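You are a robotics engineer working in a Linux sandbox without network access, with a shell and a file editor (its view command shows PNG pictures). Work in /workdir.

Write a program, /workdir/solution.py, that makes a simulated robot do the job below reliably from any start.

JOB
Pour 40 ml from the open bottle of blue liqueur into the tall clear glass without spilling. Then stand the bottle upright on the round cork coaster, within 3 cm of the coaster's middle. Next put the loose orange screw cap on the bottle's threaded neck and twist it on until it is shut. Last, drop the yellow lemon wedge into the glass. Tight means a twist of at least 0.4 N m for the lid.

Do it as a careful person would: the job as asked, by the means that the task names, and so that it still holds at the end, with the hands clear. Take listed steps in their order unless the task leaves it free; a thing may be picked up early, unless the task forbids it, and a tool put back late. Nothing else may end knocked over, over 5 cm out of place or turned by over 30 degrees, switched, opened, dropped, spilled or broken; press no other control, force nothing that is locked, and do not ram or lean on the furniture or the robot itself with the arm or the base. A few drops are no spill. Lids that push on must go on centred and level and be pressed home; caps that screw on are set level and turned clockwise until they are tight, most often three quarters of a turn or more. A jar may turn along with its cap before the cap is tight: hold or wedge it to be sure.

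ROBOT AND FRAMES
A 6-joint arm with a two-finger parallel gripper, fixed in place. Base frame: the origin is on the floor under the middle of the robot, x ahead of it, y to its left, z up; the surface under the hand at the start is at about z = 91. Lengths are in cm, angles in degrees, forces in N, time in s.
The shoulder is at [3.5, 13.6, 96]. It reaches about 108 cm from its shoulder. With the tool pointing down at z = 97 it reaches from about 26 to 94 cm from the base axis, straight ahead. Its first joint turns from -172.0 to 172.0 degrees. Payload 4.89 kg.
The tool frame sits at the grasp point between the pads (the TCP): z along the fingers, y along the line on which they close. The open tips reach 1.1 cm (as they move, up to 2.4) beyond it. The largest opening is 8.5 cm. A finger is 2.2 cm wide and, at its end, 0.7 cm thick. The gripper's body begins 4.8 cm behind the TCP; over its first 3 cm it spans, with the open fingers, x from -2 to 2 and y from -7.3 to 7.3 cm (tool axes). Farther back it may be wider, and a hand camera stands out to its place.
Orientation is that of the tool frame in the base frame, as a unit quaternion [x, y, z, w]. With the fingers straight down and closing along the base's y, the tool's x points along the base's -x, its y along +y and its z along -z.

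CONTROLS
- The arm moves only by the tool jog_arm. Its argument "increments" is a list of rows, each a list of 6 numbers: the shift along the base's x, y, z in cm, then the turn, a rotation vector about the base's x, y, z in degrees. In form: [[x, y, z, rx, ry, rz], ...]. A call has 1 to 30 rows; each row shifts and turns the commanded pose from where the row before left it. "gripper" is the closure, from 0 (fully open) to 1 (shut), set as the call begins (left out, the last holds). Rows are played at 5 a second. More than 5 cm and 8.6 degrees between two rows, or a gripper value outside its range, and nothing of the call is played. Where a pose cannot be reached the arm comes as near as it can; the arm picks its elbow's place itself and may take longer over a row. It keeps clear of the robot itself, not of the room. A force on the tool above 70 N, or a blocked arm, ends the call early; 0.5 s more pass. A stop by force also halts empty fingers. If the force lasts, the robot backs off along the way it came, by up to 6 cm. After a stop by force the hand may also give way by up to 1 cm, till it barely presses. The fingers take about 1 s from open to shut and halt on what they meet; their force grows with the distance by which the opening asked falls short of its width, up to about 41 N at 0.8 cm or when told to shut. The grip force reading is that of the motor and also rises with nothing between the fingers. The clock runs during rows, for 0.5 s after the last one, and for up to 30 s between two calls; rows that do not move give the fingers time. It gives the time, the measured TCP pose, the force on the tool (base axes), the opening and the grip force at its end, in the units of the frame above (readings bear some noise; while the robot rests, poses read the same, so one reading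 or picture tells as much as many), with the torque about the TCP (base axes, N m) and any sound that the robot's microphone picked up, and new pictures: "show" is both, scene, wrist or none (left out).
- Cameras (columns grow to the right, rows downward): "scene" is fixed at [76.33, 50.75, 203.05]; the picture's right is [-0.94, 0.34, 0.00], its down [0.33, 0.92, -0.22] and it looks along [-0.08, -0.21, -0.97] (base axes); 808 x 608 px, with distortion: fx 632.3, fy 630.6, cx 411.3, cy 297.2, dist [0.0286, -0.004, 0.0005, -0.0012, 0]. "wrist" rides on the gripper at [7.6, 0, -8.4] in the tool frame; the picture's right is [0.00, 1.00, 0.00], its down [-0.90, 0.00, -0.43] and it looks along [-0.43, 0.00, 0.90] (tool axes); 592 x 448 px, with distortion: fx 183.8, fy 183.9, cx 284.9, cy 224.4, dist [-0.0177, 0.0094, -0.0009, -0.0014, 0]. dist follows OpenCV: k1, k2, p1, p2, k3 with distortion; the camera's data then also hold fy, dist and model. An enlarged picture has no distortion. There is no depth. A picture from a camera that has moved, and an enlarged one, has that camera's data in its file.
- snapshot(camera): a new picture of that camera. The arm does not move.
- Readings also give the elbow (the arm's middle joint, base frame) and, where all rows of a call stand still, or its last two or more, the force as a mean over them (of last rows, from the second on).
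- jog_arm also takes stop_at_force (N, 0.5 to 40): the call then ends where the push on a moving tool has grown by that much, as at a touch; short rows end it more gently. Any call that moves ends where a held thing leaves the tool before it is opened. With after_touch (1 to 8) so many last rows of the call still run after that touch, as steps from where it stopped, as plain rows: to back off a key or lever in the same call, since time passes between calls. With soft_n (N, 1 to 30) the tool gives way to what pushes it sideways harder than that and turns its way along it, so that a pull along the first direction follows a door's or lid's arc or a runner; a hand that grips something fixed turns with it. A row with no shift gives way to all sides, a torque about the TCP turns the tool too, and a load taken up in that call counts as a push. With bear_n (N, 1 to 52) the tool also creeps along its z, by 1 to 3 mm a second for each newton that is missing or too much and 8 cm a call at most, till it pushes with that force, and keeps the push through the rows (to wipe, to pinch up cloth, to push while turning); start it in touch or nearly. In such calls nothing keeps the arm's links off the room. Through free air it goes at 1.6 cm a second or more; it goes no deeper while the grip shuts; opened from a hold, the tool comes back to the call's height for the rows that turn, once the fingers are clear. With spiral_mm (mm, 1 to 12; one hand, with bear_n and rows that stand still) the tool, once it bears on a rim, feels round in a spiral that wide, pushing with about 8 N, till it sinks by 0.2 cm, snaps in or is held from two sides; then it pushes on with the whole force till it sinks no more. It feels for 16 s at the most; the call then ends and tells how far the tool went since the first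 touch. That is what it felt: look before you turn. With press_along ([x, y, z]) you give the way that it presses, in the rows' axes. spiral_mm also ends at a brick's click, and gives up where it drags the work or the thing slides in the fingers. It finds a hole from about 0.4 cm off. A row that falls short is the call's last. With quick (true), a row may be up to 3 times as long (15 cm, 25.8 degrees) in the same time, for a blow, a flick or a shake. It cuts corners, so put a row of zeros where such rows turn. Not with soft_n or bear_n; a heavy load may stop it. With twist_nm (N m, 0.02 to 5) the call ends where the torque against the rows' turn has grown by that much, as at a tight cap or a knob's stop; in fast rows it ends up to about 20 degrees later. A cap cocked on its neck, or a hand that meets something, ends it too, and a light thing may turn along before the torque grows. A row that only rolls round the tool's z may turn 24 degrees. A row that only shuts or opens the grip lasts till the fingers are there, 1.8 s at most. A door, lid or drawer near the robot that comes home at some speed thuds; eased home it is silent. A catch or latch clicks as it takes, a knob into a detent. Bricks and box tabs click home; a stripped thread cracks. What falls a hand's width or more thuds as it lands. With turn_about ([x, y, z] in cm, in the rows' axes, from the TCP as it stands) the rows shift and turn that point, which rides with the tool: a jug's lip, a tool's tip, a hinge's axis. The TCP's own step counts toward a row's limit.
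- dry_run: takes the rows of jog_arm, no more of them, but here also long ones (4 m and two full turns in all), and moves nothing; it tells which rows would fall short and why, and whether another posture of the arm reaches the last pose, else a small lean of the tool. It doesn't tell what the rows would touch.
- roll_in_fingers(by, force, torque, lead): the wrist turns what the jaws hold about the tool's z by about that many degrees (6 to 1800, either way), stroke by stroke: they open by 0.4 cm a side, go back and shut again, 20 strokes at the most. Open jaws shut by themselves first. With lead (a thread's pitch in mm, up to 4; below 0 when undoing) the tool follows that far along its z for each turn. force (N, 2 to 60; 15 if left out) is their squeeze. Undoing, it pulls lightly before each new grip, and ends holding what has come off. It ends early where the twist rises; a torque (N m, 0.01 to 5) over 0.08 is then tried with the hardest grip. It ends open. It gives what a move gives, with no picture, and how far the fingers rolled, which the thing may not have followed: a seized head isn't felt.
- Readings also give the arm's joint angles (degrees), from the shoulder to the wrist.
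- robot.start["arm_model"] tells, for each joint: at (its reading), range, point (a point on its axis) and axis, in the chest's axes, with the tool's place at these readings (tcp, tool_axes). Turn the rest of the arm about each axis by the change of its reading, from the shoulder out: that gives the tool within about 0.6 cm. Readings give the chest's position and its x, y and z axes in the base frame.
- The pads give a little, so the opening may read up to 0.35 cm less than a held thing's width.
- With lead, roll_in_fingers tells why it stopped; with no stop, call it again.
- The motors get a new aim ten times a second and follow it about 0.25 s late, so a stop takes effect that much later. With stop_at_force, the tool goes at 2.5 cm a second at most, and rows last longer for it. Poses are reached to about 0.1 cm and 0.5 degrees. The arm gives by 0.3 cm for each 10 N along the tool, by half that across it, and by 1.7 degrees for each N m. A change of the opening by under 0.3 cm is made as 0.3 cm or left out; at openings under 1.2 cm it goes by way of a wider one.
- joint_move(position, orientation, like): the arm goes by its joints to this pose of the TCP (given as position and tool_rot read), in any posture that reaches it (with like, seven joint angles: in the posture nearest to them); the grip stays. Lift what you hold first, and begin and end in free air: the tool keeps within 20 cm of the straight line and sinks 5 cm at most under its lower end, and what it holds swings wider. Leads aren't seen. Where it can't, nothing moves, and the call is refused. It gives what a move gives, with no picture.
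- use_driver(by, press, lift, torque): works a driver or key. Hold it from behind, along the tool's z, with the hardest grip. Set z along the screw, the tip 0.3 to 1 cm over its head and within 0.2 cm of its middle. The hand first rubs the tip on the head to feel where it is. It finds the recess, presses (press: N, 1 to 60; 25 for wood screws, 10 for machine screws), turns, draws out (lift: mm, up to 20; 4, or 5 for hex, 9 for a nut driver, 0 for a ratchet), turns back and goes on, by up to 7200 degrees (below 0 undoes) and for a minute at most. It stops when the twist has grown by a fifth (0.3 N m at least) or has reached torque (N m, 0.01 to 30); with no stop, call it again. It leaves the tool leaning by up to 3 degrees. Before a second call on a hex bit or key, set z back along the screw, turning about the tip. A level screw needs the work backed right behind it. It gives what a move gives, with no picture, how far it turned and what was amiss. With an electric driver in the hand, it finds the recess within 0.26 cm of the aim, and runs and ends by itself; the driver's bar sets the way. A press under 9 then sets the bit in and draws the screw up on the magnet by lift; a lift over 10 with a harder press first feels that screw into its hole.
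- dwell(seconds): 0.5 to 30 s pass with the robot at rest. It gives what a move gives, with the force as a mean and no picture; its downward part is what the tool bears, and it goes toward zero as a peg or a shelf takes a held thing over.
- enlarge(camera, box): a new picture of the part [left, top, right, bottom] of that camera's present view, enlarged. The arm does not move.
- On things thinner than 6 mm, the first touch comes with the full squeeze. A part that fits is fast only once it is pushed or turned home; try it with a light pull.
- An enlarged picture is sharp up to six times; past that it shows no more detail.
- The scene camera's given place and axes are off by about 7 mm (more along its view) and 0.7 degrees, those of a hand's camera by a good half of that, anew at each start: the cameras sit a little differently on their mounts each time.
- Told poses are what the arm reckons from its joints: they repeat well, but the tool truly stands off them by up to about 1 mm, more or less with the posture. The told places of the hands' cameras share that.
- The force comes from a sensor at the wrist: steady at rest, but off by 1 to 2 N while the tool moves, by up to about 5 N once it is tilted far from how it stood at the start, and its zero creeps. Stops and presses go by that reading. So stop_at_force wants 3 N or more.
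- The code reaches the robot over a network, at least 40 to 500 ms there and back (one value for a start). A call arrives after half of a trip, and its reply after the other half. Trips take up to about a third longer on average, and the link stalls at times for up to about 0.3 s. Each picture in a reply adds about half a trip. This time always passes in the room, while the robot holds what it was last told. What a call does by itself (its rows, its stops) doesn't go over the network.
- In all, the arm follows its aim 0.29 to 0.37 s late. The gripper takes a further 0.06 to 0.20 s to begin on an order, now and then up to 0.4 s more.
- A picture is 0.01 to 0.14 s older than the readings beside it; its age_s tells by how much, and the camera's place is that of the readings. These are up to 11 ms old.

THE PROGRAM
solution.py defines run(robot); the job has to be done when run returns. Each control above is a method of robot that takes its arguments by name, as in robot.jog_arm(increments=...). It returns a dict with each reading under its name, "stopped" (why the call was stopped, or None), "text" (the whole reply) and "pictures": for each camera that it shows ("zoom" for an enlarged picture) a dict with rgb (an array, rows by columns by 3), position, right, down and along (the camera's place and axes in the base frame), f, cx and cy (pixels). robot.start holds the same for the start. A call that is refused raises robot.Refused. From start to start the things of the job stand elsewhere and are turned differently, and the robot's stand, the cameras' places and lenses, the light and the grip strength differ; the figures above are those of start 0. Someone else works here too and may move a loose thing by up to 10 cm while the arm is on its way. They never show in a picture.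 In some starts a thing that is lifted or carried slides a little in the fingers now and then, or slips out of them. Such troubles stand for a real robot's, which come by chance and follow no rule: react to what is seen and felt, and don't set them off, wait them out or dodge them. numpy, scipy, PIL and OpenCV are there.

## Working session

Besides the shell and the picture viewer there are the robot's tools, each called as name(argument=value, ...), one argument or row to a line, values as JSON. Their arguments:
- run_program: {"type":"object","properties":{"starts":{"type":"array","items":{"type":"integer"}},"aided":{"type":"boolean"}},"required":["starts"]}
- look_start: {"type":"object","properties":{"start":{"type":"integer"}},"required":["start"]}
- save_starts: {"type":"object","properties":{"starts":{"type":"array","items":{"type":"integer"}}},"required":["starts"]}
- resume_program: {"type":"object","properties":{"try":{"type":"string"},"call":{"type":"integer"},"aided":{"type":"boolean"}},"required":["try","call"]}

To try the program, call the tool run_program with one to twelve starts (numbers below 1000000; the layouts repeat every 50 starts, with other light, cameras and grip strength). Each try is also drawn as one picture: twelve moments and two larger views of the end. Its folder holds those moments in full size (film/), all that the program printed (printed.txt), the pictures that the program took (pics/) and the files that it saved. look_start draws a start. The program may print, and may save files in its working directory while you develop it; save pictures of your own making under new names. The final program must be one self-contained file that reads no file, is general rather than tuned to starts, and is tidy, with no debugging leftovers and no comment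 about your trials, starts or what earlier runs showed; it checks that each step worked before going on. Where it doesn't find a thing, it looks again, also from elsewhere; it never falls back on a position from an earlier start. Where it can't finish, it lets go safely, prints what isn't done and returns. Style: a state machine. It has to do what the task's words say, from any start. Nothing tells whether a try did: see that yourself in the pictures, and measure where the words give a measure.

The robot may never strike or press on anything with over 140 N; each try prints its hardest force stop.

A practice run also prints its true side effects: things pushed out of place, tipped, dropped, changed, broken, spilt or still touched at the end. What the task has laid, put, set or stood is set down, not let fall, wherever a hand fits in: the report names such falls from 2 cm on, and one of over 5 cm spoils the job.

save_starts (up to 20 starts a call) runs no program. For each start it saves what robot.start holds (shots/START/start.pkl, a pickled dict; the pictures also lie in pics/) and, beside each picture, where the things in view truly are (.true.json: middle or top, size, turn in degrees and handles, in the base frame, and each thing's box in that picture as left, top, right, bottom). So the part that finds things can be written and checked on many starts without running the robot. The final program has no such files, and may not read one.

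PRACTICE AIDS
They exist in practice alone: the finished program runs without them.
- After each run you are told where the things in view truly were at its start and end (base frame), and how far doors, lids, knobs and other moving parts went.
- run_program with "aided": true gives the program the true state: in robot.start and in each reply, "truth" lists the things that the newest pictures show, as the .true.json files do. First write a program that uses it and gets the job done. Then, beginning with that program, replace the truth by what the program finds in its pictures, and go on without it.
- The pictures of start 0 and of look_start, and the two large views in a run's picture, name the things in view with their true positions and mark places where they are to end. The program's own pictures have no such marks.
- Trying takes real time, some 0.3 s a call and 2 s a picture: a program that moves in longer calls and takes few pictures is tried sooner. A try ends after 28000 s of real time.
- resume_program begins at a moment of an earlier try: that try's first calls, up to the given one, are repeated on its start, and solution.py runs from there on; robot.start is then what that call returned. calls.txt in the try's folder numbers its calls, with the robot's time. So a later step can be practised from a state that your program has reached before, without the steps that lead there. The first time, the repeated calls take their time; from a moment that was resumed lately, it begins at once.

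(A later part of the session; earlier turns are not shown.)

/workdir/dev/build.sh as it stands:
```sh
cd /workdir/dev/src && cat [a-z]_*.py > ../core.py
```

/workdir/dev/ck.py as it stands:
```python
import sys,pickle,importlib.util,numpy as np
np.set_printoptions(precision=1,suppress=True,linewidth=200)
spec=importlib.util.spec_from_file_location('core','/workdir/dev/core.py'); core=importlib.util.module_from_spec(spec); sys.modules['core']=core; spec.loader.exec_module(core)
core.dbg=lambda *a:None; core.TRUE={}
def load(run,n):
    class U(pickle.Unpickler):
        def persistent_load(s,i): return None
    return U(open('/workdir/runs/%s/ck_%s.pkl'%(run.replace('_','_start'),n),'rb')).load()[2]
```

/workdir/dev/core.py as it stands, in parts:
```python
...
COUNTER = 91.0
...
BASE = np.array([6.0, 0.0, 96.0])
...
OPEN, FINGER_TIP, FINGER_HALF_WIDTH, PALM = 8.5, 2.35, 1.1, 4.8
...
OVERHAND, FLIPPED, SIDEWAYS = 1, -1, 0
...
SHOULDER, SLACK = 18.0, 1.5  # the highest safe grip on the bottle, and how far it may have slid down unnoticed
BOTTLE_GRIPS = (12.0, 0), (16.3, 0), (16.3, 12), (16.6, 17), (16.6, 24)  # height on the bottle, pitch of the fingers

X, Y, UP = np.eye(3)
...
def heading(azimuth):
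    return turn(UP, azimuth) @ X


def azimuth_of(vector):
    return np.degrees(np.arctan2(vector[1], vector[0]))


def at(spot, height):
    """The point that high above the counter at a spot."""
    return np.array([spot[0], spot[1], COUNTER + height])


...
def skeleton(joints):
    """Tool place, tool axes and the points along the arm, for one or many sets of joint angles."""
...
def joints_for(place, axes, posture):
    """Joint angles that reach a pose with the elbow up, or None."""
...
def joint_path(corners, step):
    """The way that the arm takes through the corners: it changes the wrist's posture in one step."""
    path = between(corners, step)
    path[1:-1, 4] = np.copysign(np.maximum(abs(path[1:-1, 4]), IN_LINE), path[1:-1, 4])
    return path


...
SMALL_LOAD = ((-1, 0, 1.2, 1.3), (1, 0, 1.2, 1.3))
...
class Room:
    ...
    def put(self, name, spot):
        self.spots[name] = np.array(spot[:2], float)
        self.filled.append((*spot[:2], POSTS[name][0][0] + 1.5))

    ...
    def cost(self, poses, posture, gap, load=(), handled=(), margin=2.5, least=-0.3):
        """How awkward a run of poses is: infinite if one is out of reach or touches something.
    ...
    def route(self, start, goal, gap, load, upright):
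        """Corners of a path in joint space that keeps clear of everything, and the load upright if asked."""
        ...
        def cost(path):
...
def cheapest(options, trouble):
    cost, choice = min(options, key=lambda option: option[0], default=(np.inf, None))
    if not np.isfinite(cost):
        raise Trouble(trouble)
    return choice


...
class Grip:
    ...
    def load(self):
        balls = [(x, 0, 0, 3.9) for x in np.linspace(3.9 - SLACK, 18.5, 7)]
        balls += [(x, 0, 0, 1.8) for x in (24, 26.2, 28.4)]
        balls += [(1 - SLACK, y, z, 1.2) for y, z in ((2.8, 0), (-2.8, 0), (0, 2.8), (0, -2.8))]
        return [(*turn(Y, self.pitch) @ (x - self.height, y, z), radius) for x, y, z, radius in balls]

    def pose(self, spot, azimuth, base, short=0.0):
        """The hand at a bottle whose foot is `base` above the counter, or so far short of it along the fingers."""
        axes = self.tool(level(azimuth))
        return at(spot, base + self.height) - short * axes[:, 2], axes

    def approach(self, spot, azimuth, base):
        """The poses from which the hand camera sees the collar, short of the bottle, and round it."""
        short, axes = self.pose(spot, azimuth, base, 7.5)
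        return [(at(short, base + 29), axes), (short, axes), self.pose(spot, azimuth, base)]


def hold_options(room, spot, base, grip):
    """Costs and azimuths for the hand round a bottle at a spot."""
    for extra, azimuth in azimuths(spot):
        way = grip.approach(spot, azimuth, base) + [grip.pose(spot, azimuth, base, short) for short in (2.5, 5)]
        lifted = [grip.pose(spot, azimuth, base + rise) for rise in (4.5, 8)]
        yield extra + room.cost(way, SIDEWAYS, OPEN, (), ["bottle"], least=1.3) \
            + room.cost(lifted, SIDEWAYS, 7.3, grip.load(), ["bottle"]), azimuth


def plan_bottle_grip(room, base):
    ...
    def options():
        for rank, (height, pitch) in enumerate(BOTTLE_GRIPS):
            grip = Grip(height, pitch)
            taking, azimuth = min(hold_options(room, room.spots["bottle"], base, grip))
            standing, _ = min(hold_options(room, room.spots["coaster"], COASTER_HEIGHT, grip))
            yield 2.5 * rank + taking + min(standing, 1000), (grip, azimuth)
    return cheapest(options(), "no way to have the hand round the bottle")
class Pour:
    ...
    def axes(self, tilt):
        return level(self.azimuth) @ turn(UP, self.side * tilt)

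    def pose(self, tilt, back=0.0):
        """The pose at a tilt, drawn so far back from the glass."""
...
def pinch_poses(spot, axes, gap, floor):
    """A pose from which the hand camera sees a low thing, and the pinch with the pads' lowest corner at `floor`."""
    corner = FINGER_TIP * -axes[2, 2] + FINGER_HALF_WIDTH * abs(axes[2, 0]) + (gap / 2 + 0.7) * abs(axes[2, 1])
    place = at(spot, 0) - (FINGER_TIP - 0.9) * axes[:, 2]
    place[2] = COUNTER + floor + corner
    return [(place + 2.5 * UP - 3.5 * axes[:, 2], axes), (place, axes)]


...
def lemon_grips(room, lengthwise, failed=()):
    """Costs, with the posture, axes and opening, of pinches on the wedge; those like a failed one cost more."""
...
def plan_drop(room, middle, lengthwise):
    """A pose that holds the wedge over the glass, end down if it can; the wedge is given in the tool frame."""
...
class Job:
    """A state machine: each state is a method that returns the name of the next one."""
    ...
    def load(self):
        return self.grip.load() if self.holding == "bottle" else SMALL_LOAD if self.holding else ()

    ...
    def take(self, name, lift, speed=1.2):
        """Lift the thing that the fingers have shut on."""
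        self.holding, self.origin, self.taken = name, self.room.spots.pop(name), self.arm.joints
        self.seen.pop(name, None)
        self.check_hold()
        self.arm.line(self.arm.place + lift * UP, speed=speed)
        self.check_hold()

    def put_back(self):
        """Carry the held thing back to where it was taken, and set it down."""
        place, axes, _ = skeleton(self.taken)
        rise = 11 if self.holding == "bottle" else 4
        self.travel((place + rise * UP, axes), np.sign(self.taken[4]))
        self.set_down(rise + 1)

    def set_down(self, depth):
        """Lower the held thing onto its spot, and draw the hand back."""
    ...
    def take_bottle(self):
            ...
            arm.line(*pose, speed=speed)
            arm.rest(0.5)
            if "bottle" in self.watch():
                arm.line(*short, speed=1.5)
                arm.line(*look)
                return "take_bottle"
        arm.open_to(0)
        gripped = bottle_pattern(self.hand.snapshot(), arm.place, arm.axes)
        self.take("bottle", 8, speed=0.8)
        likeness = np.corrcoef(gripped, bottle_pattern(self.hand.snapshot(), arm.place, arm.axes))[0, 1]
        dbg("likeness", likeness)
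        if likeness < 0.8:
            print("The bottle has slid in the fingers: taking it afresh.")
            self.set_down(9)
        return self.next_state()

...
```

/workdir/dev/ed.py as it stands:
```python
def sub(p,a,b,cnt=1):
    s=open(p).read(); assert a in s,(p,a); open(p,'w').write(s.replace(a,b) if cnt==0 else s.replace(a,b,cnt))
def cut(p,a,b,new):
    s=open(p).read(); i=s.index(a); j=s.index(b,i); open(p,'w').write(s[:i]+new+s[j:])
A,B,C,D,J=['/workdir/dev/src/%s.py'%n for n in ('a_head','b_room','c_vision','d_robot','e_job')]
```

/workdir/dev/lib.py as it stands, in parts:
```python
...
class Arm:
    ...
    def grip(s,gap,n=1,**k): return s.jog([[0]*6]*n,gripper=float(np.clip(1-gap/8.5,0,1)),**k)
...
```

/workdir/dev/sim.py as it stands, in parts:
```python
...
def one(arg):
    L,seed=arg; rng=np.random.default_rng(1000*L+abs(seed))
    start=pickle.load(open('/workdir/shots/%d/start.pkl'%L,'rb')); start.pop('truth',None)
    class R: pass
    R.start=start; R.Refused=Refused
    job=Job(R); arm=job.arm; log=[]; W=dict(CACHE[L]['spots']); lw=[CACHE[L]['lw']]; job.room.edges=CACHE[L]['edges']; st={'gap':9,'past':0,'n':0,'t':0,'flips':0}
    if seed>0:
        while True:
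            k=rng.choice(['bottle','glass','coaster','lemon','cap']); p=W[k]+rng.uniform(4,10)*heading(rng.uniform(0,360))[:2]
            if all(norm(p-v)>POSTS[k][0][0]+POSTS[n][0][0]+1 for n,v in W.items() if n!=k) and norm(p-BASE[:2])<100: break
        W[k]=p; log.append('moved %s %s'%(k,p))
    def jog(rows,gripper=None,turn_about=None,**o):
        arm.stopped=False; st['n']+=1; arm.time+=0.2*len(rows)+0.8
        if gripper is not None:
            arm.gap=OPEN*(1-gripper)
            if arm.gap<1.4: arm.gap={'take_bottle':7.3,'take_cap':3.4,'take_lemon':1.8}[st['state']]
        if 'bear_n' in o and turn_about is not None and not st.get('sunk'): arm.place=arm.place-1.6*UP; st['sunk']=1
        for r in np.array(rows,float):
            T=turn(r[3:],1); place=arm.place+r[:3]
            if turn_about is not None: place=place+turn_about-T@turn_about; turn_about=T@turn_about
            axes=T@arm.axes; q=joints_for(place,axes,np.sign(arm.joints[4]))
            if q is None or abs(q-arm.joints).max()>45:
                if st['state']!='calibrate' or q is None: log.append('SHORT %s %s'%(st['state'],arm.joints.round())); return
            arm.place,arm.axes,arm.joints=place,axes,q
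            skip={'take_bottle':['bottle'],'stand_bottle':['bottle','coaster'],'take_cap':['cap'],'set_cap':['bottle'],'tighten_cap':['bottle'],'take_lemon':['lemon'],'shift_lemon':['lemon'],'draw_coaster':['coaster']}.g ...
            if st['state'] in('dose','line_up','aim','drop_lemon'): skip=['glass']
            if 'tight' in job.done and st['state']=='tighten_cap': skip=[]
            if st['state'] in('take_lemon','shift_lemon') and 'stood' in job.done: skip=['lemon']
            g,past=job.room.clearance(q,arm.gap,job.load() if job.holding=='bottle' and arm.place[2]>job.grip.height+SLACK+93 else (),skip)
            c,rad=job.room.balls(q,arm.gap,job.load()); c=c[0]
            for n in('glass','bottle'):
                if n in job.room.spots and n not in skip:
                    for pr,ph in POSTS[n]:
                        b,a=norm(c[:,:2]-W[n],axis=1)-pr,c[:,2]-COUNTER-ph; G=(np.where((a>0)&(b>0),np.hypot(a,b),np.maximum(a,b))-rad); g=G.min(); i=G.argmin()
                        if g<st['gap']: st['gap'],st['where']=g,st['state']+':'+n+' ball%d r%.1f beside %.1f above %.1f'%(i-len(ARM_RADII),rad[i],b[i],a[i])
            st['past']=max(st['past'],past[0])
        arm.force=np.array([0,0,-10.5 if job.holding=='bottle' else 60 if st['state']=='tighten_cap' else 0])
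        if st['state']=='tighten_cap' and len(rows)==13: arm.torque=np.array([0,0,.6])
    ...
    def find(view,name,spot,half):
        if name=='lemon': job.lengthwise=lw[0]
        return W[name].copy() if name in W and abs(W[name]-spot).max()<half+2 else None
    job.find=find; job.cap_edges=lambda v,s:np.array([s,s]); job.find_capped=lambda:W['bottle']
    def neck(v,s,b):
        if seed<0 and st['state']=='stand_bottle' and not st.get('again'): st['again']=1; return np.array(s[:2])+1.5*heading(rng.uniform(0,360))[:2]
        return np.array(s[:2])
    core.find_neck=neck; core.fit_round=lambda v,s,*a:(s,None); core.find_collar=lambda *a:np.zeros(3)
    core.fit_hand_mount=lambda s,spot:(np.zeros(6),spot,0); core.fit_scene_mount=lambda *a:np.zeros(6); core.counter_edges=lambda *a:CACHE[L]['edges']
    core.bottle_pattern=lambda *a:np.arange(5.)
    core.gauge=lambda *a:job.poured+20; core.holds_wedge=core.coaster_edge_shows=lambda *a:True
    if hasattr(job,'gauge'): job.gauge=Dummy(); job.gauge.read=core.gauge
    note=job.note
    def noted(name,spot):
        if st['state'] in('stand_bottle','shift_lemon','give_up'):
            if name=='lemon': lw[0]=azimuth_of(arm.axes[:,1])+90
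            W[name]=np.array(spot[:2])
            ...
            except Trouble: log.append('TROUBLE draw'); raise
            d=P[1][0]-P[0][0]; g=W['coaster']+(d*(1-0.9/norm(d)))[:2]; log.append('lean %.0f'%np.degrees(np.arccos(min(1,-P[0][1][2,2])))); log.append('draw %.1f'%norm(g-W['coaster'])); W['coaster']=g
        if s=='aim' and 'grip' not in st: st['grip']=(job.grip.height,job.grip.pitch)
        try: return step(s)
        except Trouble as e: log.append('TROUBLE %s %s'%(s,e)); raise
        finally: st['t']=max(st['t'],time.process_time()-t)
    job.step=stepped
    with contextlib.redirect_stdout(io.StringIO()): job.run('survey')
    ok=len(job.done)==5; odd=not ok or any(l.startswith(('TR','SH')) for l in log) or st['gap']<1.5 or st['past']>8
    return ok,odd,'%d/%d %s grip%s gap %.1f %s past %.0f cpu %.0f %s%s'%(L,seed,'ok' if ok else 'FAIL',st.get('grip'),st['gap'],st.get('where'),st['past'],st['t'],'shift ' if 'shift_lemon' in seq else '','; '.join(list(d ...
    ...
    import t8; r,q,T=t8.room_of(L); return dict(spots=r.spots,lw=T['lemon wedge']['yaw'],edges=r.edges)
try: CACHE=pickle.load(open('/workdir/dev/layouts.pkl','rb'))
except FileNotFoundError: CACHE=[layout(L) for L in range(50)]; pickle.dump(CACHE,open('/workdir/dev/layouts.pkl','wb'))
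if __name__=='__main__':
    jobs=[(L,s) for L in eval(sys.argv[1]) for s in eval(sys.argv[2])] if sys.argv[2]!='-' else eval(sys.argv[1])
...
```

View /workdir/dev/m.jpg

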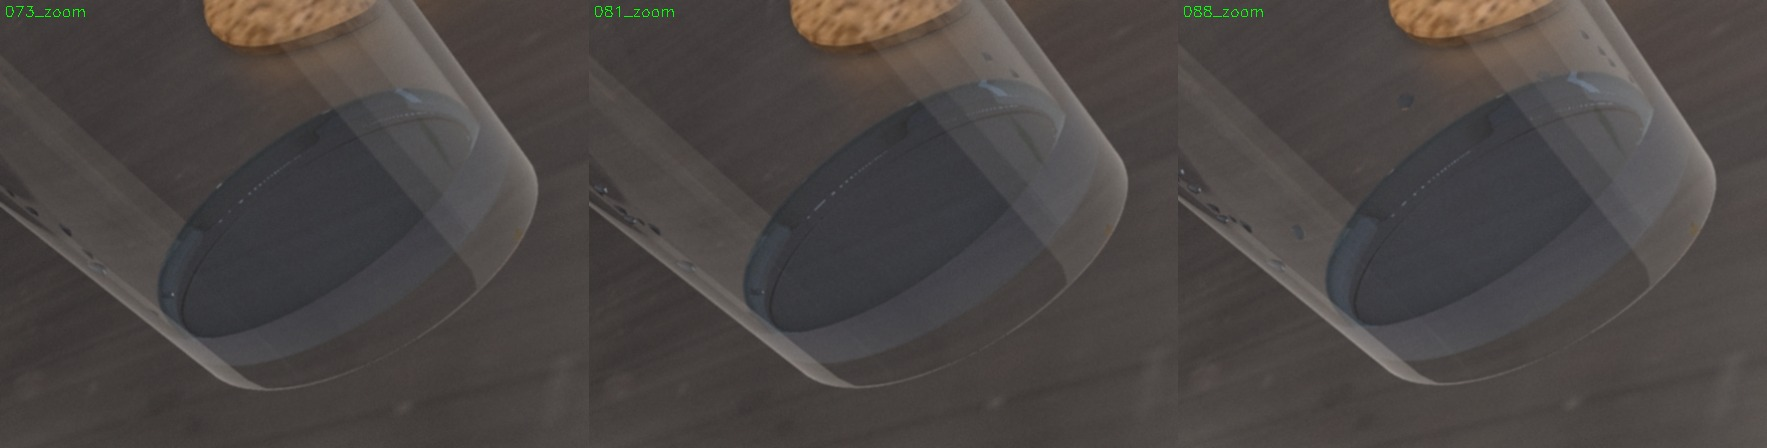

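```bash
cd /workdir/dev; python - <<'E'
from ed import *
sub(B,'''    """Costs and azimuths for the hand round a bottle at a spot."""
''','''    """Costs and azimuths for the hand round a bottle at a spot; its way in leaves room to sag over the glass."""
''')
sub(B,'''        way = grip.approach(spot, azimuth, base) + [grip.pose(spot, azimuth, base, short) for short in (2.5, 5)]
        lifted = [grip.pose(spot, azimuth, base + rise) for rise in (4.5, 8)]
        yield extra + room.cost(way, SIDEWAYS, OPEN, (), ["bottle"], least=1.3) \\
''','''        look = grip.approach(spot, azimuth, base)[0]
        way = [grip.pose(spot, azimuth, base - 0.7, short) for short in (7.5, 5, 2.5, 0)]
        lifted = [grip.pose(spot, azimuth, base + rise) for rise in (4.5, LIFT)]
        yield extra + room.cost([look, *way], SIDEWAYS, OPEN, (), ["bottle"], least=0.5) \\
''')
sub(B,"yield 2.5 * rank + taking + min(standing, 1000), (grip, azimuth)","yield 1.5 * height + 2.5 * rank + taking + min(standing, 1000), (grip, azimuth)")
sub(A,"BOTTLE_GRIPS =","LIFT = 8.0  # how far the bottle is lifted from its spot\nBOTTLE_GRIPS =")
sub(J,'self.take("bottle", 8, speed=0.8)','self.take("bottle", LIFT, speed=0.8)')
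sub(J,'self.set_down(9)','self.set_down(LIFT + 1)')
sub(J,'''        rise = 11 if self.holding == "bottle" else 4
''','''        rise = 4.0
        if self.holding == "bottle":
            slid = COUNTER + self.base + self.grip.height - place[2]
            rise = max(LIFT, slid + 4.5)
''')
E
sh build.sh; OMP_NUM_THREADS=1 python near.py "[0]" 4;  OMP_NUM_THREADS=1 python near.py "[1,2,3,4]" 8
```

```text
20 0 (16.6, 17) 24 1.22 9 0.0
33 0 (12.0, 0) 64 2.85 1.95 0.0
18 0 (16.3, 12) 0 7.01 2.5 0.0
24 0 (12.0, 0) 0 3.37 9 0.0
none 0 <0.4 0 <0.8 0 <1.2 0 of 50
Counter({(12.0, 0): 48, (16.3, 12): 1, (16.6, 17): 1})
24 4 None None -9 -9 0
24 3 (12.0, 0) -32 1.0 9 0.0
32 2 (16.6, 17) 8 1.09 9 0.0
34 1 (16.6, 17) -32 1.09 9 0.3
12 3 (16.6, 17) -8 1.17 9 0.0
40 3 (16.6, 24) 0 1.18 2.43 0.0
42 1 (16.6, 17) 32 1.22 9 0.0
17 2 (16.6, 17) 24 1.23 4.42 0.0
none 1 <0.4 0 <0.8 0 <1.2 5 of 200
Counter({(12.0, 0): 149, (16.6, 17): 36, (16.6, 24): 10, (16.3, 12): 4, None: 1})
```

```bash
cd /workdir/dev; python - <<'E'
s=open('sim.py').read()
s=s.replace("    core.fit_hand_mount=","""    def collar(view,middle,axes,shifts):
        if seed<=-2 and not st.get('slid'): st['slid']=1; return -({-2:18.2,-3:19.5}[seed]-job.grip.height)*axes[:,0] if job.grip.height>15 else -{-2:6.2,-3:3.0}[seed]*axes[:,0]
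        return np.zeros(3)
    core.find_collar=collar
    core.fit_hand_mount=""")
s=s.replace("st['gap']<1.5","st['gap']<0.3")
open('sim.py','w').write(s)
E
time OMP_NUM_THREADS=1 python sim.py "range(50)" "[-2]"; OMP_NUM_THREADS=1 python sim.py "[18,20,33]" "[-3,0,1,2]" all
```

```text
0/-2 ok grip(12.0, 0) gap -0.8 line_up:bottle ball1 r1.1 beside 0.3 above -6.7 past 0 cpu 1 
1/-2 ok grip(12.0, 0) gap -0.8 line_up:bottle ball1 r1.1 beside 0.3 above -6.7 past 4 cpu 2 
2/-2 ok grip(12.0, 0) gap -0.8 line_up:bottle ball1 r1.1 beside 0.3 above -6.7 past 0 cpu 2 
3/-2 ok grip(12.0, 0) gap -0.8 line_up:bottle ball0 r1.1 beside 0.3 above -6.7 past 0 cpu 2 
4/-2 ok grip(12.0, 0) gap -0.8 line_up:bottle ball0 r1.1 beside 0.3 above -6.7 past 0 cpu 2 
5/-2 ok grip(12.0, 0) gap -0.8 line_up:bottle ball0 r1.1 beside 0.3 above -6.7 past 4 cpu 2 
6/-2 ok grip(12.0, 0) gap -0.8 line_up:bottle ball0 r1.1 beside 0.3 above -6.7 past 0 cpu 2 
7/-2 ok grip(12.0, 0) gap -0.8 line_up:bottle ball1 r1.1 beside 0.3 above -6.7 past 2 cpu 1 shift 
8/-2 ok grip(12.0, 0) gap -0.8 line_up:bottle ball1 r1.1 beside 0.3 above -6.7 past 0 cpu 1 
9/-2 ok grip(12.0, 0) gap -0.8 line_up:bottle ball0 r1.1 beside 0.3 above -6.7 past 0 cpu 1 
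10/-2 ok grip(12.0, 0) gap -0.8 line_up:bottle ball1 r1.1 beside 0.3 above -6.7 past 2 cpu 1 
11/-2 ok grip(12.0, 0) gap -0.8 line_up:bottle ball1 r1.1 beside 0.3 above -6.7 past 0 cpu 2 
12/-2 ok grip(12.0, 0) gap -0.8 line_up:bottle ball1 r1.1 beside 0.3 above -6.7 past 0 cpu 1 
13/-2 ok grip(12.0, 0) gap -0.8 line_up:bottle ball0 r1.1 beside 0.3 above -6.7 past 0 cpu 2 
14/-2 ok grip(12.0, 0) gap -0.8 line_up:bottle ball0 r1.1 beside 0.3 above -6.7 past 0 cpu 2 
15/-2 ok grip(12.0, 0) gap -0.8 line_up:bottle ball1 r1.1 beside 0.3 above -6.7 past 0 cpu 2 
16/-2 ok grip(12.0, 0) gap -0.8 line_up:bottle ball1 r1.1 beside 0.3 above -6.7 past 3 cpu 1 
17/-2 ok grip(12.0, 0) gap -0.8 line_up:bottle ball1 r1.1 beside 0.3 above -6.7 past 1 cpu 2 lean 20; draw 2.0
18/-2 ok grip(16.3, 12) gap -0.8 line_up:bottle ball0 r1.1 beside 0.3 above -3.6 past 2 cpu 2 
19/-2 ok grip(12.0, 0) gap -0.8 line_up:bottle ball1 r1.1 beside 0.3 above -6.7 past 0 cpu 2 
20/-2 ok grip(16.6, 17) gap -0.8 line_up:bottle ball0 r1.1 beside 0.3 above -3.3 past 0 cpu 2 
21/-2 ok grip(12.0, 0) gap -0.8 line_up:bottle ball1 r1.1 beside 0.3 above -6.7 past 0 cpu 1 
22/-2 ok grip(12.0, 0) gap -0.8 line_up:bottle ball1 r1.1 beside 0.3 above -6.7 past 0 cpu 1 shift lean 20; draw 4.4
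23/-2 ok grip(12.0, 0) gap -0.8 line_up:bottle ball0 r1.1 beside 0.3 above -6.7 past 0 cpu 1 
24/-2 ok grip(12.0, 0) gap -0.8 line_up:bottle ball1 r1.1 beside 0.3 above -6.7 past 0 cpu 1 
50 of 50
18/-3 ok grip(16.3, 12) gap -0.8 line_up:bottle ball0 r1.1 beside 0.3 above -3.6 past 2 cpu 2 
18/0 ok grip(16.3, 12) gap 2.2 stand_bottle:glass ball8 r2.6 beside 1.9 above 4.4 past 2 cpu 2 
18/1 ok grip(16.3, 12) gap 2.2 stand_bottle:glass ball8 r2.6 beside 1.9 above 4.4 past 2 cpu 2 moved lemon [ 76.4 -16.5]
18/2 ok grip(16.3, 12) gap 2.4 tighten_cap:bottle ball0 r1.1 beside 1.9 above 3.0 past 2 cpu 2 moved coaster [28.2 39.9]
20/-3 ok grip(16.6, 17) gap -0.8 line_up:bottle ball0 r1.1 beside 0.3 above -3.3 past 0 cpu 2 
20/0 ok grip(16.6, 17) gap 0.9 take_bottle:glass ball15 r2.0 beside 2.9 above 0.6 past 0 cpu 2 
20/1 ok grip(16.6, 17) gap 0.9 take_bottle:glass ball15 r2.0 beside 2.9 above 0.6 past 0 cpu 1 moved lemon [93.2 -7.6]
20/2 ok grip(16.6, 17) gap 0.9 take_bottle:glass ball15 r2.0 beside 2.9 above 0.6 past 0 cpu 2 moved coaster [77.8 15.7]
33/-3 ok grip(12.0, 0) gap 1.0 stand_bottle:glass ball7 r2.1 beside 3.1 above -2.4 past 5 cpu 2 
33/0 ok grip(12.0, 0) gap 1.0 stand_bottle:glass ball7 r2.1 beside 3.1 above -2.4 past 5 cpu 2 
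33/1 ok grip(12.0, 0) gap 1.0 stand_bottle:glass ball7 r2.1 beside 3.1 above -2.4 past 5 cpu 2 moved bottle [36.5 23. ]
33/2 ok grip(12.0, 0) gap 0.6 stand_bottle:glass ball7 r2.1 beside 2.7 above -2.4 past 5 cpu 2 moved coaster [69.1 21.9]
12 of 12
real	3m25.845s
user	6m40.337s
sys	0m2.697s
```

```bash
cd /workdir/dev; sh build.sh; python final.py; cp ../solution.py v6.py; diff v5.py v6.py; sed -i "s/if st\['state'\] in('dose','line_up','aim','drop_lemon'): skip=\['glass'\]/if st['state'] in('dose','line_up','aim','drop_lemon'): skip=['glass']+['bottle']*(st['state']=='line_up')/" sim.py; OMP_NUM_THREADS=1 python sim.py "range(25,50)" "[-2]"
```

```text
unused: ['_', '__init__']
undefined: []
long: [] lines 1640
52a53
> LIFT = 8.0  # how far the bottle is lifted from its spot
412c413
<     """Costs and azimuths for the hand round a bottle at a spot."""
---
>     """Costs and azimuths for the hand round a bottle at a spot; its way in leaves room to sag over the glass."""
414,416c415,418
<         way = grip.approach(spot, azimuth, base) + [grip.pose(spot, azimuth, base, short) for short in (2.5, 5)]
<         lifted = [grip.pose(spot, azimuth, base + rise) for rise in (4.5, 8)]
<         yield extra + room.cost(way, SIDEWAYS, OPEN, (), ["bottle"], least=1.3) \
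---
>         look = grip.approach(spot, azimuth, base)[0]
>         way = [grip.pose(spot, azimuth, base - 0.7, short) for short in (7.5, 5, 2.5, 0)]
>         lifted = [grip.pose(spot, azimuth, base + rise) for rise in (4.5, LIFT)]
>         yield extra + room.cost([look, *way], SIDEWAYS, OPEN, (), ["bottle"], least=0.5) \
427c429
<             yield 2.5 * rank + taking + min(standing, 1000), (grip, azimuth)
---
>             yield 1.5 * height + 2.5 * rank + taking + min(standing, 1000), (grip, azimuth)
1238c1240,1243
<         rise = 11 if self.holding == "bottle" else 4
---
>         rise = 4.0
>         if self.holding == "bottle":
>             slid = COUNTER + self.base + self.grip.height - place[2]
>             rise = max(LIFT, slid + 4.5)
1370c1375
<         self.take("bottle", 8, speed=0.8)
---
>         self.take("bottle", LIFT, speed=0.8)
1374c1379
<             self.set_down(9)
---
>             self.set_down(LIFT + 1)
25 of 25
```

run_program(
  starts=[420,470,520,570,383,368,289,290,291,292,293,294],
)

```text
start 420: the program ran to its end; ended at 384 s after 159 calls; force stops 0; side effects: none; picture: runs/079_start420/film.png
truly, at the start (base frame, cm): blue curacao bottle middle [82.7, 46.6, 105.9], turned 129.0 degrees; tall glass middle [72.4, 43.0, 98.5], turned 146.0 degrees; coaster middle [76.9, 19.7, 91.3], turned -43.0 degrees; lemon wedge middle [84.7, -5.4, 91.9], turned 102.0 degrees
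truly, at the end (base frame, cm): blue curacao bottle middle [76.8, 19.9, 106.5], turned 75.0 degrees; tall glass middle [72.4, 43.0, 98.5], turned 146.0 degrees; coaster middle [76.9, 19.8, 91.3], turned -46.0 degrees; lemon wedge middle [71.8, 43.7, 93.3], turned 90.0 degrees; lid middle [76.8, 19.9, 120.5], turned -43.0 degrees
truly, parts that move: top bar sink unit drawer slides from 0 (shut) to 475 (open) mm: 0 at the start, 0 to 0 on the way, 0 at the end
The glass holds 38.7 ml.
The cap is tight at 0.51 N m.
All done.

start 470: the program ran to its end; ended at 343 s after 161 calls; force stops 0; side effects: none; picture: runs/079_start470/film.png
truly, at the start (base frame, cm): blue curacao bottle middle [82.7, 46.6, 105.9], turned 129.0 degrees; tall glass middle [72.4, 43.0, 98.5], turned 146.0 degrees; coaster middle [76.9, 19.7, 91.3], turned -43.0 degrees; lemon wedge middle [84.7, -5.4, 91.9], turned 102.0 degrees
truly, at the end (base frame, cm): blue curacao bottle middle [75.5, 19.2, 106.5], turned 63.0 degrees; tall glass middle [72.4, 43.0, 98.5], turned 146.0 degrees; coaster middle [76.9, 19.7, 91.3], turned -47.0 degrees; lemon wedge middle [71.7, 43.1, 93.1], turned 137.0 degrees; lid middle [75.5, 19.2, 120.5], turned -23.0 degrees
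truly, parts that move: top bar sink unit drawer slides from 0 (shut) to 475 (open) mm: 0 at the start, 0 to 0 on the way, 0 at the end
The glass holds 38.4 ml.
The cap is tight at 0.55 N m.
All done.

start 520: the program ran to its end; ended at 261 s after 135 calls; force stops 0; side effects: none; picture: runs/079_start520/film.png
truly, at the start (base frame, cm): blue curacao bottle middle [82.7, 46.6, 105.9], turned 129.0 degrees; tall glass middle [72.4, 43.0, 98.5], turned 146.0 degrees; coaster middle [76.9, 19.7, 91.3], turned -43.0 degrees; lemon wedge middle [84.7, -5.4, 91.9], turned 102.0 degrees
truly, at the end (base frame, cm): blue curacao bottle middle [76.8, 19.3, 106.5], turned 75.0 degrees; tall glass middle [72.4, 43.0, 98.5], turned 146.0 degrees; coaster middle [76.9, 19.6, 91.3], turned -46.0 degrees; lemon wedge middle [73.0, 42.7, 93.1], turned 94.0 degrees; lid middle [76.8, 19.3, 120.5], turned -22.0 degrees
truly, parts that move: top bar sink unit drawer slides from 0 (shut) to 475 (open) mm: 0 at the start, 0 to 0 on the way, 0 at the end
The glass holds 38.4 ml.
The cap is tight at 0.58 N m.
All done.

start 570: the program ran to its end; ended at 322 s after 144 calls; force stops 0; side effects: none; picture: runs/079_start570/film.png
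truly, at the start (base frame, cm): blue curacao bottle middle [82.7, 46.6, 105.9], turned 129.0 degrees; tall glass middle [72.4, 43.0, 98.5], turned 146.0 degrees; coaster middle [76.9, 19.7, 91.3], turned -43.0 degrees; lemon wedge middle [84.7, -5.4, 91.9], turned 102.0 degrees
truly, at the end (base frame, cm): blue curacao bottle middle [76.7, 19.4, 106.5], turned 61.0 degrees; tall glass middle [72.4, 43.0, 98.5], turned 146.0 degrees; coaster middle [76.9, 19.7, 91.3], turned -47.0 degrees; lemon wedge middle [71.5, 43.1, 93.2], turned 129.0 degrees; lid middle [76.7, 19.4, 120.5], turned -30.0 degrees
truly, parts that move: top bar sink unit drawer slides from 0 (shut) to 475 (open) mm: 0 at the start, 0 to 0 on the way, 0 at the end
The glass holds 38.2 ml.
The cap is tight at 0.59 N m.
All done.

start 383: the program ran to its end; ended at 337 s after 148 calls; force stops 0; side effects: none; picture: runs/079_start383/film.png
truly, at the start (base frame, cm): blue curacao bottle middle [42.2, 24.3, 105.9], turned -147.0 degrees; tall glass middle [56.8, 15.1, 98.5], turned -166.0 degrees; coaster middle [66.3, 25.0, 91.3], turned -160.0 degrees; lemon wedge middle [76.7, 16.4, 91.9], turned -74.0 degrees
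truly, at the end (base frame, cm): blue curacao bottle middle [66.4, 24.6, 106.5], turned 76.0 degrees; tall glass middle [56.8, 15.1, 98.5], turned -166.0 degrees; coaster middle [66.3, 25.0, 91.3], turned -163.0 degrees; lemon wedge middle [57.4, 14.3, 93.3], turned -69.0 degrees; lid middle [66.4, 24.6, 120.5], turned 42.0 degrees
truly, parts that move: top bar sink unit drawer slides from 0 (shut) to 475 (open) mm: 0 at the start, 0 to 0 on the way, 0 at the end; second bar sink unit drawer slides from 0 (shut) to 475 (open) mm: 0 at the start, 0 to 0 on the way, 0 at the end
The glass holds 39.8 ml.
The cap is tight at 0.65 N m.
All done.

start 368: the program ran to its end; ended at 324 s after 145 calls; force stops 0; side effects: none; picture: runs/079_start368/film.png
truly, at the start (base frame, cm): blue curacao bottle middle [48.9, 57.0, 105.9], turned 72.0 degrees; tall glass middle [40.4, 26.9, 98.5], turned -180.0 degrees; coaster middle [25.7, 36.5, 91.3], turned 34.0 degrees; lemon wedge middle [73.9, -12.9, 91.9], turned -115.0 degrees
truly, at the end (base frame, cm): blue curacao bottle middle [24.7, 36.6, 106.5], turned 161.0 degrees; tall glass middle [40.4, 26.9, 98.5], turned -180.0 degrees; coaster middle [25.7, 36.4, 91.3], turned 31.0 degrees; lid middle [24.6, 36.6, 120.5], turned 103.0 degrees
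truly, parts that move: top bar sink unit drawer slides from 0 (shut) to 475 (open) mm: 0 at the start, 0 to 0 on the way, 0 at the end; second bar sink unit drawer slides from 0 (shut) to 475 (open) mm: 0 at the start, 0 to 0 on the way, 0 at the end
take_bottle: the arm was held up
The glass holds 40.4 ml.
The cap is tight at 0.54 N m.
All done.

start 289: the program ran to its end; ended at 321 s after 153 calls; force stops 0; side effects: none; picture: runs/079_start289/film.png
truly, at the start (base frame, cm): blue curacao bottle middle [47.2, 64.1, 105.9], turned -13.0 degrees; tall glass middle [74.2, 55.8, 98.5], turned 123.0 degrees; coaster middle [55.4, 45.1, 91.3], turned -177.0 degrees; lemon wedge middle [59.6, 30.5, 91.9], turned -75.0 degrees
truly, at the end (base frame, cm): blue curacao bottle middle [54.8, 45.1, 106.5], turned -82.0 degrees; tall glass middle [74.2, 55.8, 98.5], turned 123.0 degrees; coaster middle [55.4, 45.2, 91.3], turned 178.0 degrees; lemon wedge middle [74.2, 55.0, 93.2], turned 105.0 degrees; lid middle [54.8, 45.1, 120.5], turned 68.0 degrees; lime wedge middle [78.6, 21.5, 91.9], turned -135.0 degrees
truly, parts that move: top bar sink unit drawer slides from 0 (shut) to 475 (open) mm: 0 at the start, 0 to 0 on the way, 0 at the end; second bar sink unit drawer slides from 0 (shut) to 475 (open) mm: 0 at the start, 0 to 0 on the way, 0 at the end
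The glass holds 39.2 ml.
The cap is tight at 0.54 N m.
All done.

start 290: the program ran to its end; ended at 263 s after 133 calls; force stops 0; side effects: none; picture: runs/079_start290/film.png
truly, at the start (base frame, cm): blue curacao bottle middle [49.4, 40.8, 105.9], turned 51.0 degrees; tall glass middle [87.2, 40.3, 98.5], turned 84.0 degrees; coaster middle [59.6, 33.2, 91.3], turned -23.0 degrees; lemon wedge middle [78.1, 20.1, 91.9], turned -53.0 degrees
truly, at the end (base frame, cm): blue curacao bottle middle [59.3, 33.3, 106.5], turned 44.0 degrees; tall glass middle [87.2, 40.3, 98.5], turned 84.0 degrees; coaster middle [59.5, 33.1, 91.3], turned -26.0 degrees; lid middle [59.3, 33.3, 120.5], turned 39.0 degrees; lime wedge middle [91.6, 13.6, 91.9], turned -135.0 degrees
truly, parts that move: top bar sink unit drawer slides from 0 (shut) to 475 (open) mm: 0 at the start, 0 to 0 on the way, 0 at the end; second bar sink unit drawer slides from 0 (shut) to 475 (open) mm: 0 at the start, 0 to 0 on the way, 0 at the end
The glass holds 40.8 ml.
The cap is tight at 0.59 N m.
All done.

start 291: the program ran to its end; ended at 296 s after 144 calls; force stops 0; side effects: none; picture: runs/079_start291/film.png
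truly, at the start (base frame, cm): blue curacao bottle middle [63.6, 30.7, 105.9], turned -119.0 degrees; tall glass middle [80.3, 19.4, 98.5], turned -150.0 degrees; coaster middle [38.6, 21.1, 91.3], turned 58.0 degrees; lemon wedge middle [90.5, 4.1, 91.9], turned -16.0 degrees
truly, at the end (base frame, cm): blue curacao bottle middle [38.1, 21.7, 106.5], turned -66.0 degrees; tall glass middle [80.3, 19.4, 98.5], turned -150.0 degrees; coaster middle [38.6, 21.0, 91.3], turned 54.0 degrees; lemon wedge middle [80.0, 18.7, 93.1], turned -4.0 degrees; lime wedge middle [83.5, 2.5, 91.9], turned -135.0 degrees
truly, parts that move: top bar sink unit drawer slides from 0 (shut) to 475 (open) mm: 0 at the start, 0 to 0 on the way, 0 at the end; second bar sink unit drawer slides from 0 (shut) to 475 (open) mm: 0 at the start, 0 to 0 on the way, 0 at the end
The glass holds 38.5 ml.
The cap is tight at 0.57 N m.
All done.

start 292: the program ran to its end; ended at 309 s after 167 calls; force stops 0; side effects: none; picture: runs/079_start292/film.png
truly, at the start (base frame, cm): blue curacao bottle middle [73.0, 43.3, 105.9], turned 118.0 degrees; tall glass middle [93.2, 19.3, 98.5], turned -169.0 degrees; coaster middle [53.5, 13.0, 91.3], turned 134.0 degrees; lemon wedge middle [90.1, -8.8, 91.9], turned -22.0 degrees
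truly, at the end (base frame, cm): blue curacao bottle middle [53.0, 12.6, 106.5], turned 34.0 degrees; tall glass middle [93.2, 19.3, 98.5], turned -169.0 degrees; coaster middle [53.4, 13.0, 91.3], turned 131.0 degrees; lemon wedge middle [98.6, 16.8, 91.5], turned 85.0 degrees; lid middle [53.0, 12.5, 120.5], turned -33.0 degrees
truly, parts that move: top bar sink unit drawer slides from 0 (shut) to 475 (open) mm: 0 at the start, 0 to 0 on the way, 0 at the end; second bar sink unit drawer slides from 0 (shut) to 475 (open) mm: 0 at the start, 0 to 0 on the way, 0 at the end
The glass holds 38.1 ml.
The cap is tight at 0.48 N m.
drop_lemon: the arm was held up
take_lemon: no way to take the lemon wedge
take_lemon: no way to take the lemon wedge
take_lemon: no way to take the lemon wedge
take_lemon: no way to take the lemon wedge
take_lemon: no way to take the lemon wedge
take_lemon: no way to take the lemon wedge
take_lemon: no way to take the lemon wedge
take_lemon: no way to take the lemon wedge
take_lemon: no way to take the lemon wedge
Not done: drop the lemon wedge into the glass

start 293: the program ran to its end; ended at 301 s after 133 calls; force stops 0; side effects: none; picture: runs/079_start293/film.png
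truly, at the start (base frame, cm): blue curacao bottle middle [61.7, 71.9, 105.9], turned -24.0 degrees; tall glass middle [91.4, 39.9, 98.5], turned 96.0 degrees; coaster middle [56.2, 43.2, 91.3], turned -87.0 degrees; lemon wedge middle [76.5, -5.3, 91.9], turned 43.0 degrees
truly, at the end (base frame, cm): blue curacao bottle middle [56.1, 43.0, 106.5], turned -58.0 degrees; tall glass middle [91.3, 39.9, 98.5], turned 96.0 degrees; coaster middle [56.2, 43.2, 91.3], turned -90.0 degrees; lime wedge middle [86.3, 13.8, 91.9], turned -135.0 degrees
truly, parts that move: top bar sink unit drawer slides from 0 (shut) to 475 (open) mm: 0 at the start, 0 to 0 on the way, 0 at the end; second bar sink unit drawer slides from 0 (shut) to 475 (open) mm: 0 at the start, 0 to 0 on the way, 0 at the end
The glass holds 38.7 ml.
The cap is tight at 0.56 N m.
All done.

start 294: the program ran to its end; ended at 307 s after 127 calls; force stops 0; side effects: none; picture: runs/079_start294/film.png
truly, at the start (base frame, cm): blue curacao bottle middle [66.0, 61.9, 105.9], turned -120.0 degrees; tall glass middle [78.3, 38.1, 98.5], turned 41.0 degrees; coaster middle [51.3, 22.7, 91.3], turned 136.0 degrees; lemon wedge middle [71.8, 2.6, 91.9], turned 143.0 degrees
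truly, at the end (base frame, cm): blue curacao bottle middle [51.5, 22.4, 106.5], turned 162.0 degrees; tall glass middle [78.3, 38.1, 98.5], turned 41.0 degrees; coaster middle [51.3, 22.7, 91.3], turned 133.0 degrees; lemon wedge middle [77.6, 37.5, 93.3], turned -141.0 degrees
truly, parts that move: top bar sink unit drawer slides from 0 (shut) to 475 (open) mm: 0 at the start, 0 to 0 on the way, 0 at the end; second bar sink unit drawer slides from 0 (shut) to 475 (open) mm: 0 at the start, 0 to 0 on the way, 0 at the end
The glass holds 38.8 ml.
The cap is tight at 0.61 N m.
All done.
```

View /workdir/runs/079_start292/film.png

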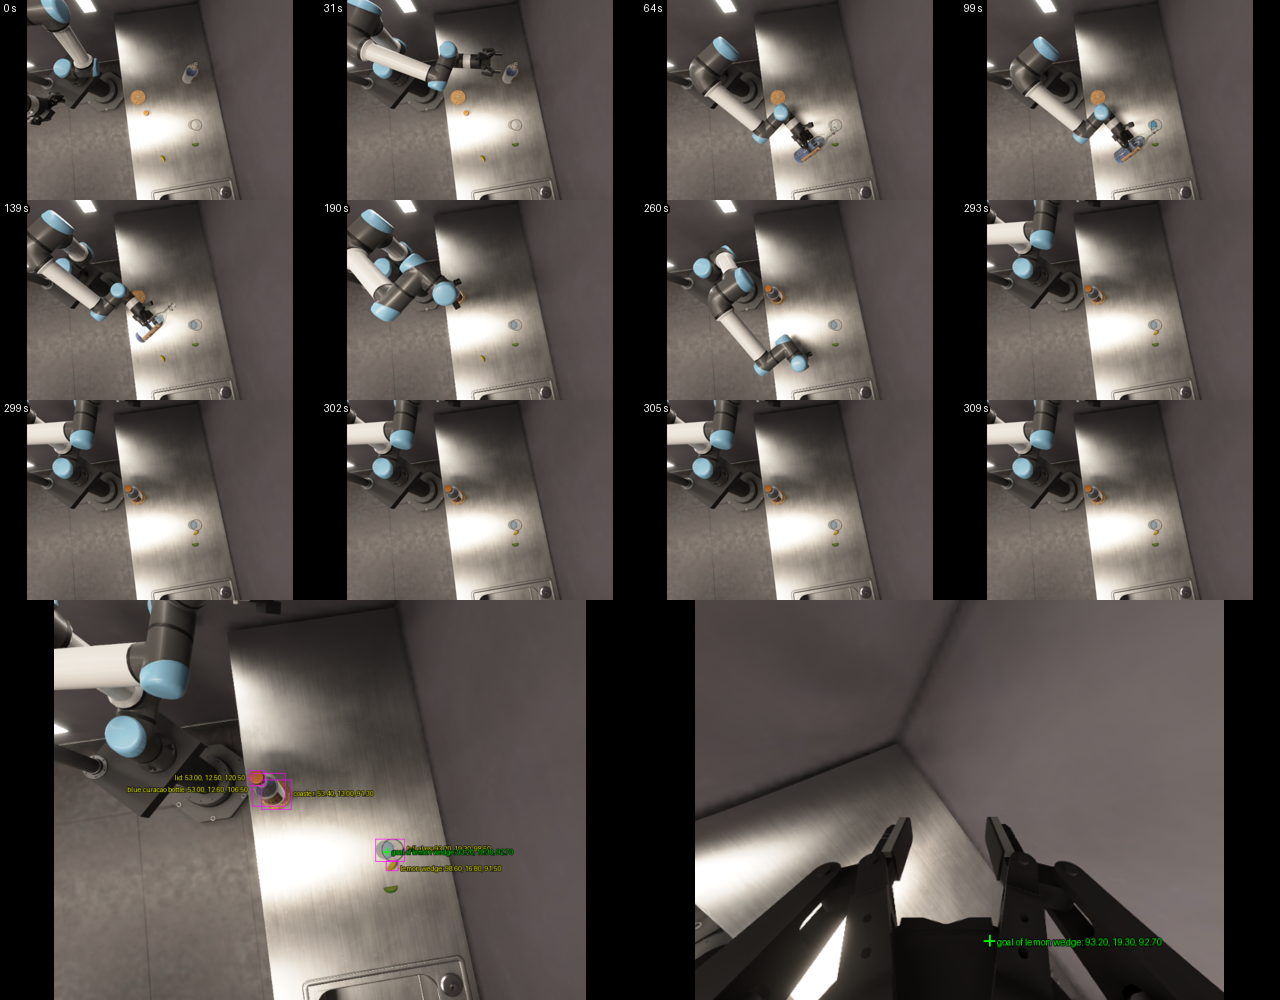

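```bash
cd /workdir/runs; for d in 079_start292 077_start274 075_start252; do echo $d; awk '{printf "%s:%s:%s ",$1,$2,substr($4,1,3)}' $d/calls.txt | tr ' ' '\n' | tail -52 | tr '\n' ' '; echo; ls $d/pics | grep png | tail -22 | tr '\n' ' '; echo; done; grep -l "_lemon: the \(arm was held\|lemon is not\)" */printed.txt | tr '\n' ' '
```

```text
079_start292
116:246.5:jog 117:246.7:sna 118:249.2:jog 119:255.1:jog 120:255.3:enl 121:257.1:jog 122:260.5:jog 123:262.5:jog 124:265.2:jog 125:269.9:jog 126:272.6:jog 127:273.8:dwe 128:275.8:jog 129:279.0:jog 130:279.2:enl 131:282.2:jog 132:282.4:enl 133:282.7:enl 134:285.0:jog 135:285.2:enl 136:287.5:jog 137:287.7:enl 138:288.2:enl 139:288.6:sna 140:288.9:sna 141:290.4:dwe 142:290.6:sna 143:291.0:sna 144:292.5:dwe 145:292.7:sna 146:293.1:sna 147:294.6:dwe 148:294.8:sna 149:295.2:sna 150:296.8:dwe 151:296.9:sna 152:297.3:sna 153:298.9:dwe 154:299.1:sna 155:299.4:sna 156:300.9:dwe 157:301.1:sna 158:301.5:sna 159:303.1:dwe 160:303.3:sna 161:303.6:sna 162:305.2:dwe 163:305.4:sna 164:305.8:sna 165:307.3:dwe 166:307.5:sna 167:308.8:dwe 
166_zoom.png 168_zoom.png 169_zoom.png 170_scene.png 171_scene.png 173_scene.png 174_scene.png 176_scene.png 177_scene.png 179_scene.png 180_scene.png 182_scene.png 183_scene.png 185_scene.png 186_scene.png 188_scene.png 189_scene.png 191_scene.png 192_scene.png 194_scene.png 195_scene.png 197_scene.png 
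077_start274
103:211.5:jog 104:213.4:jog 105:221.5:jog 106:225.5:jog 107:227.4:jog 108:229.8:jog 109:235.5:jog 110:241.2:jog 111:246.9:jog 112:247.2:enl 113:249.4:jog 114:251.1:jog 115:253.0:jog 116:256.0:jog 117:257.2:dwe 118:260.9:jog 119:264.4:jog 120:267.1:jog 121:269.1:jog 122:271.2:jog 123:271.4:enl 124:273.8:jog 125:274.0:sna 126:276.8:jog 127:281.3:jog 128:281.5:enl 129:283.4:jog 130:286.9:jog 131:289.1:jog 132:291.8:jog 133:294.2:jog 134:295.5:dwe 135:297.6:jog 136:301.0:jog 137:301.2:enl 138:301.5:sna 139:301.9:sna 140:304.1:jog 141:307.7:jog 142:308.0:enl 143:309.8:jog 144:313.4:jog 145:315.5:jog 146:318.2:jog 147:323.2:jog 148:327.7:jog 149:330.0:jog 150:330.2:enl 151:332.3:jog 152:334.2:jog 153:337.1:jog 154:337.3:enl 
084_zoom.png 086_zoom.png 091_zoom.png 093_zoom.png 098_zoom.png 103_zoom.png 109_zoom.png 110_scene.png 116_zoom.png 120_zoom.png 126_zoom.png 127_zoom.png 139_zoom.png 152_zoom.png 154_scene.png 157_zoom.png 167_zoom.png 168_scene.png 169_scene.png 172_zoom.png 181_zoom.png 186_zoom.png 
075_start252
118:216.6:enl 119:216.7:enl 120:218.3:jog 121:219.8:jog 122:221.9:jog 123:229.0:jog 124:230.9:jog 125:233.1:jog 126:239.4:jog 127:245.7:jog 128:245.7:enl 129:247.7:jog 130:249.2:jog 131:251.0:jog 132:253.7:jog 133:254.7:dwe 134:258.0:jog 135:260.5:jog 136:262.2:jog 137:264.1:jog 138:264.2:enl 139:266.3:jog 140:266.4:sna 141:269.2:jog 142:274.8:jog 143:279.9:jog 144:279.9:enl 145:281.5:jog 146:284.8:jog 147:287.3:jog 148:289.8:jog 149:293.0:jog 150:294.1:dwe 151:296.0:jog 152:299.0:jog 153:299.1:enl 154:299.2:sna 155:299.4:sna 156:301.6:jog 157:304.7:jog 158:304.8:enl 159:306.3:jog 160:309.6:jog 161:312.1:jog 162:314.6:jog 163:320.1:jog 164:322.2:jog 165:322.3:enl 166:324.0:jog 167:325.7:jog 168:328.4:jog 169:328.4:enl 
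101_zoom.png 103_zoom.png 108_zoom.png 111_zoom.png 116_zoom.png 121_zoom.png 127_zoom.png 128_scene.png 134_zoom.png 138_zoom.png 143_zoom.png 144_zoom.png 155_zoom.png 166_zoom.png 168_scene.png 172_zoom.png 183_zoom.png 184_scene.png 185_scene.png 188_zoom.png 196_zoom.png 200_zoom.png 
039_start7/printed.txt 042_start107/printed.txt 042_start131/printed.txt 046_start115/printed.txt 050_start115/printed.txt 054_start122/printed.txt 054_start125/printed.txt 061_start209/printed.txt 064_start213/printed.txt 064_start222/printed.txt 069_start246/printed.txt 075_start252/printed.txt 077_start274/printed.txt 078_start281/printed.txt 079_start292/printed.txt 
```

```bash
cd /workdir/dev; cat > fall.py <<'E'
"""where a wedge that slips on the way would lie, and whether it can be taken again"""
import sys
from ck import *
from core import *
from multiprocessing import Pool
CACHE=pickle.load(open('/workdir/dev/layouts.pkl','rb'))
def room_of(L):
    start=pickle.load(open('/workdir/shots/%d/start.pkl'%L,'rb')); start.pop('truth',None)
    class R: pass
    R.start=start; job=Job(R); room=job.room; W=dict(CACHE[L]['spots']); room.edges=CACHE[L]['edges']
    for n,s in W.items(): room.put(n,s)
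    room.spots['bottle']=W['coaster']; room.spots.pop('cap'); return room
def best(room,lw): return min(c for c,_ in lemon_grips(room,lw))
def one(L):
    rng=np.random.default_rng(L); room=room_of(L); lw=CACHE[L]['lw']; out=[]
    try: posture,axes,gap=cheapest(lemon_grips(room,lw),'')
    except Trouble: return []
    spot=room.spots.pop('lemon'); place=pinch_poses(spot,axes,gap,0.05)[1][0]
    middle=(at(spot,0.9)-place)@axes*(1,0,1); p2,dp,da=plan_drop(room,middle,heading(lw)@axes)
    path=joint_path(room.route(joints_for(place+6*UP,axes,posture),joints_for(dp+5*UP,da,p2),1.8,SMALL_LOAD,False),2.0)
    P,Ax,_=skeleton(path); way=np.vstack([np.linspace(place,P[0],len(P)//3),P,np.linspace(P[-1],dp,len(P)//3)])
    for k in rng.integers(0,len(way),int(sys.argv[1])):
        p=way[k]; g=room.spots['glass']
        if norm(p[:2]-g)<2.2: out.append((L,'in',None,None)); continue
        q=p[:2]+rng.normal(size=2)*(0.5+0.15*(p[2]-COUNTER)); d=norm(q-g)
        if d<4.3: q=g+(q-g)/d*rng.uniform(4.3,6.5)
        a=rng.uniform(0,180); room.spots['lemon']=q
        out.append((L,'ok' if np.isfinite(best(room,a)) else 'none',q,a))
    return out
if __name__=='__main__':
    with Pool() as p: res=sum(p.map(one,range(50),1),[])
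    print(Counter(r[1] for r in res)); pickle.dump([r for r in res if r[1]=='none'],open('none.pkl','wb'))
    for L,k,q,a in res:
        if k=='none': W=CACHE[L]['spots']; print(L,'reach %.0f glass %.1f at %.0f bottle %.1f lime %.1f'%(norm(q-BASE[:2]),norm(q-W['glass']),(azimuth_of(q-W['glass'])-azimuth_of(W['glass']-BASE[:2])+180)%360-180,norm(q-W['coaster']),norm(q-W.get('lime',0))))
E
time OMP_NUM_THREADS=1 python fall.py 5
```

```text
Counter({'ok': 173, 'in': 71, 'none': 6})
7 reach 102 glass 6.1 at 68 bottle 30.4 lime 27.2
7 reach 101 glass 4.9 at -74 bottle 28.1 lime 18.1
16 reach 83 glass 5.8 at 67 bottle 35.6 lime 35.4
22 reach 104 glass 4.7 at 14 bottle 22.7 lime 32.4
31 reach 96 glass 5.0 at 1 bottle 50.9 lime 13.7
45 reach 90 glass 5.2 at -170 bottle 51.9 lime 35.6
real	1m1.020s
user	1m58.287s
sys	0m0.105s
```

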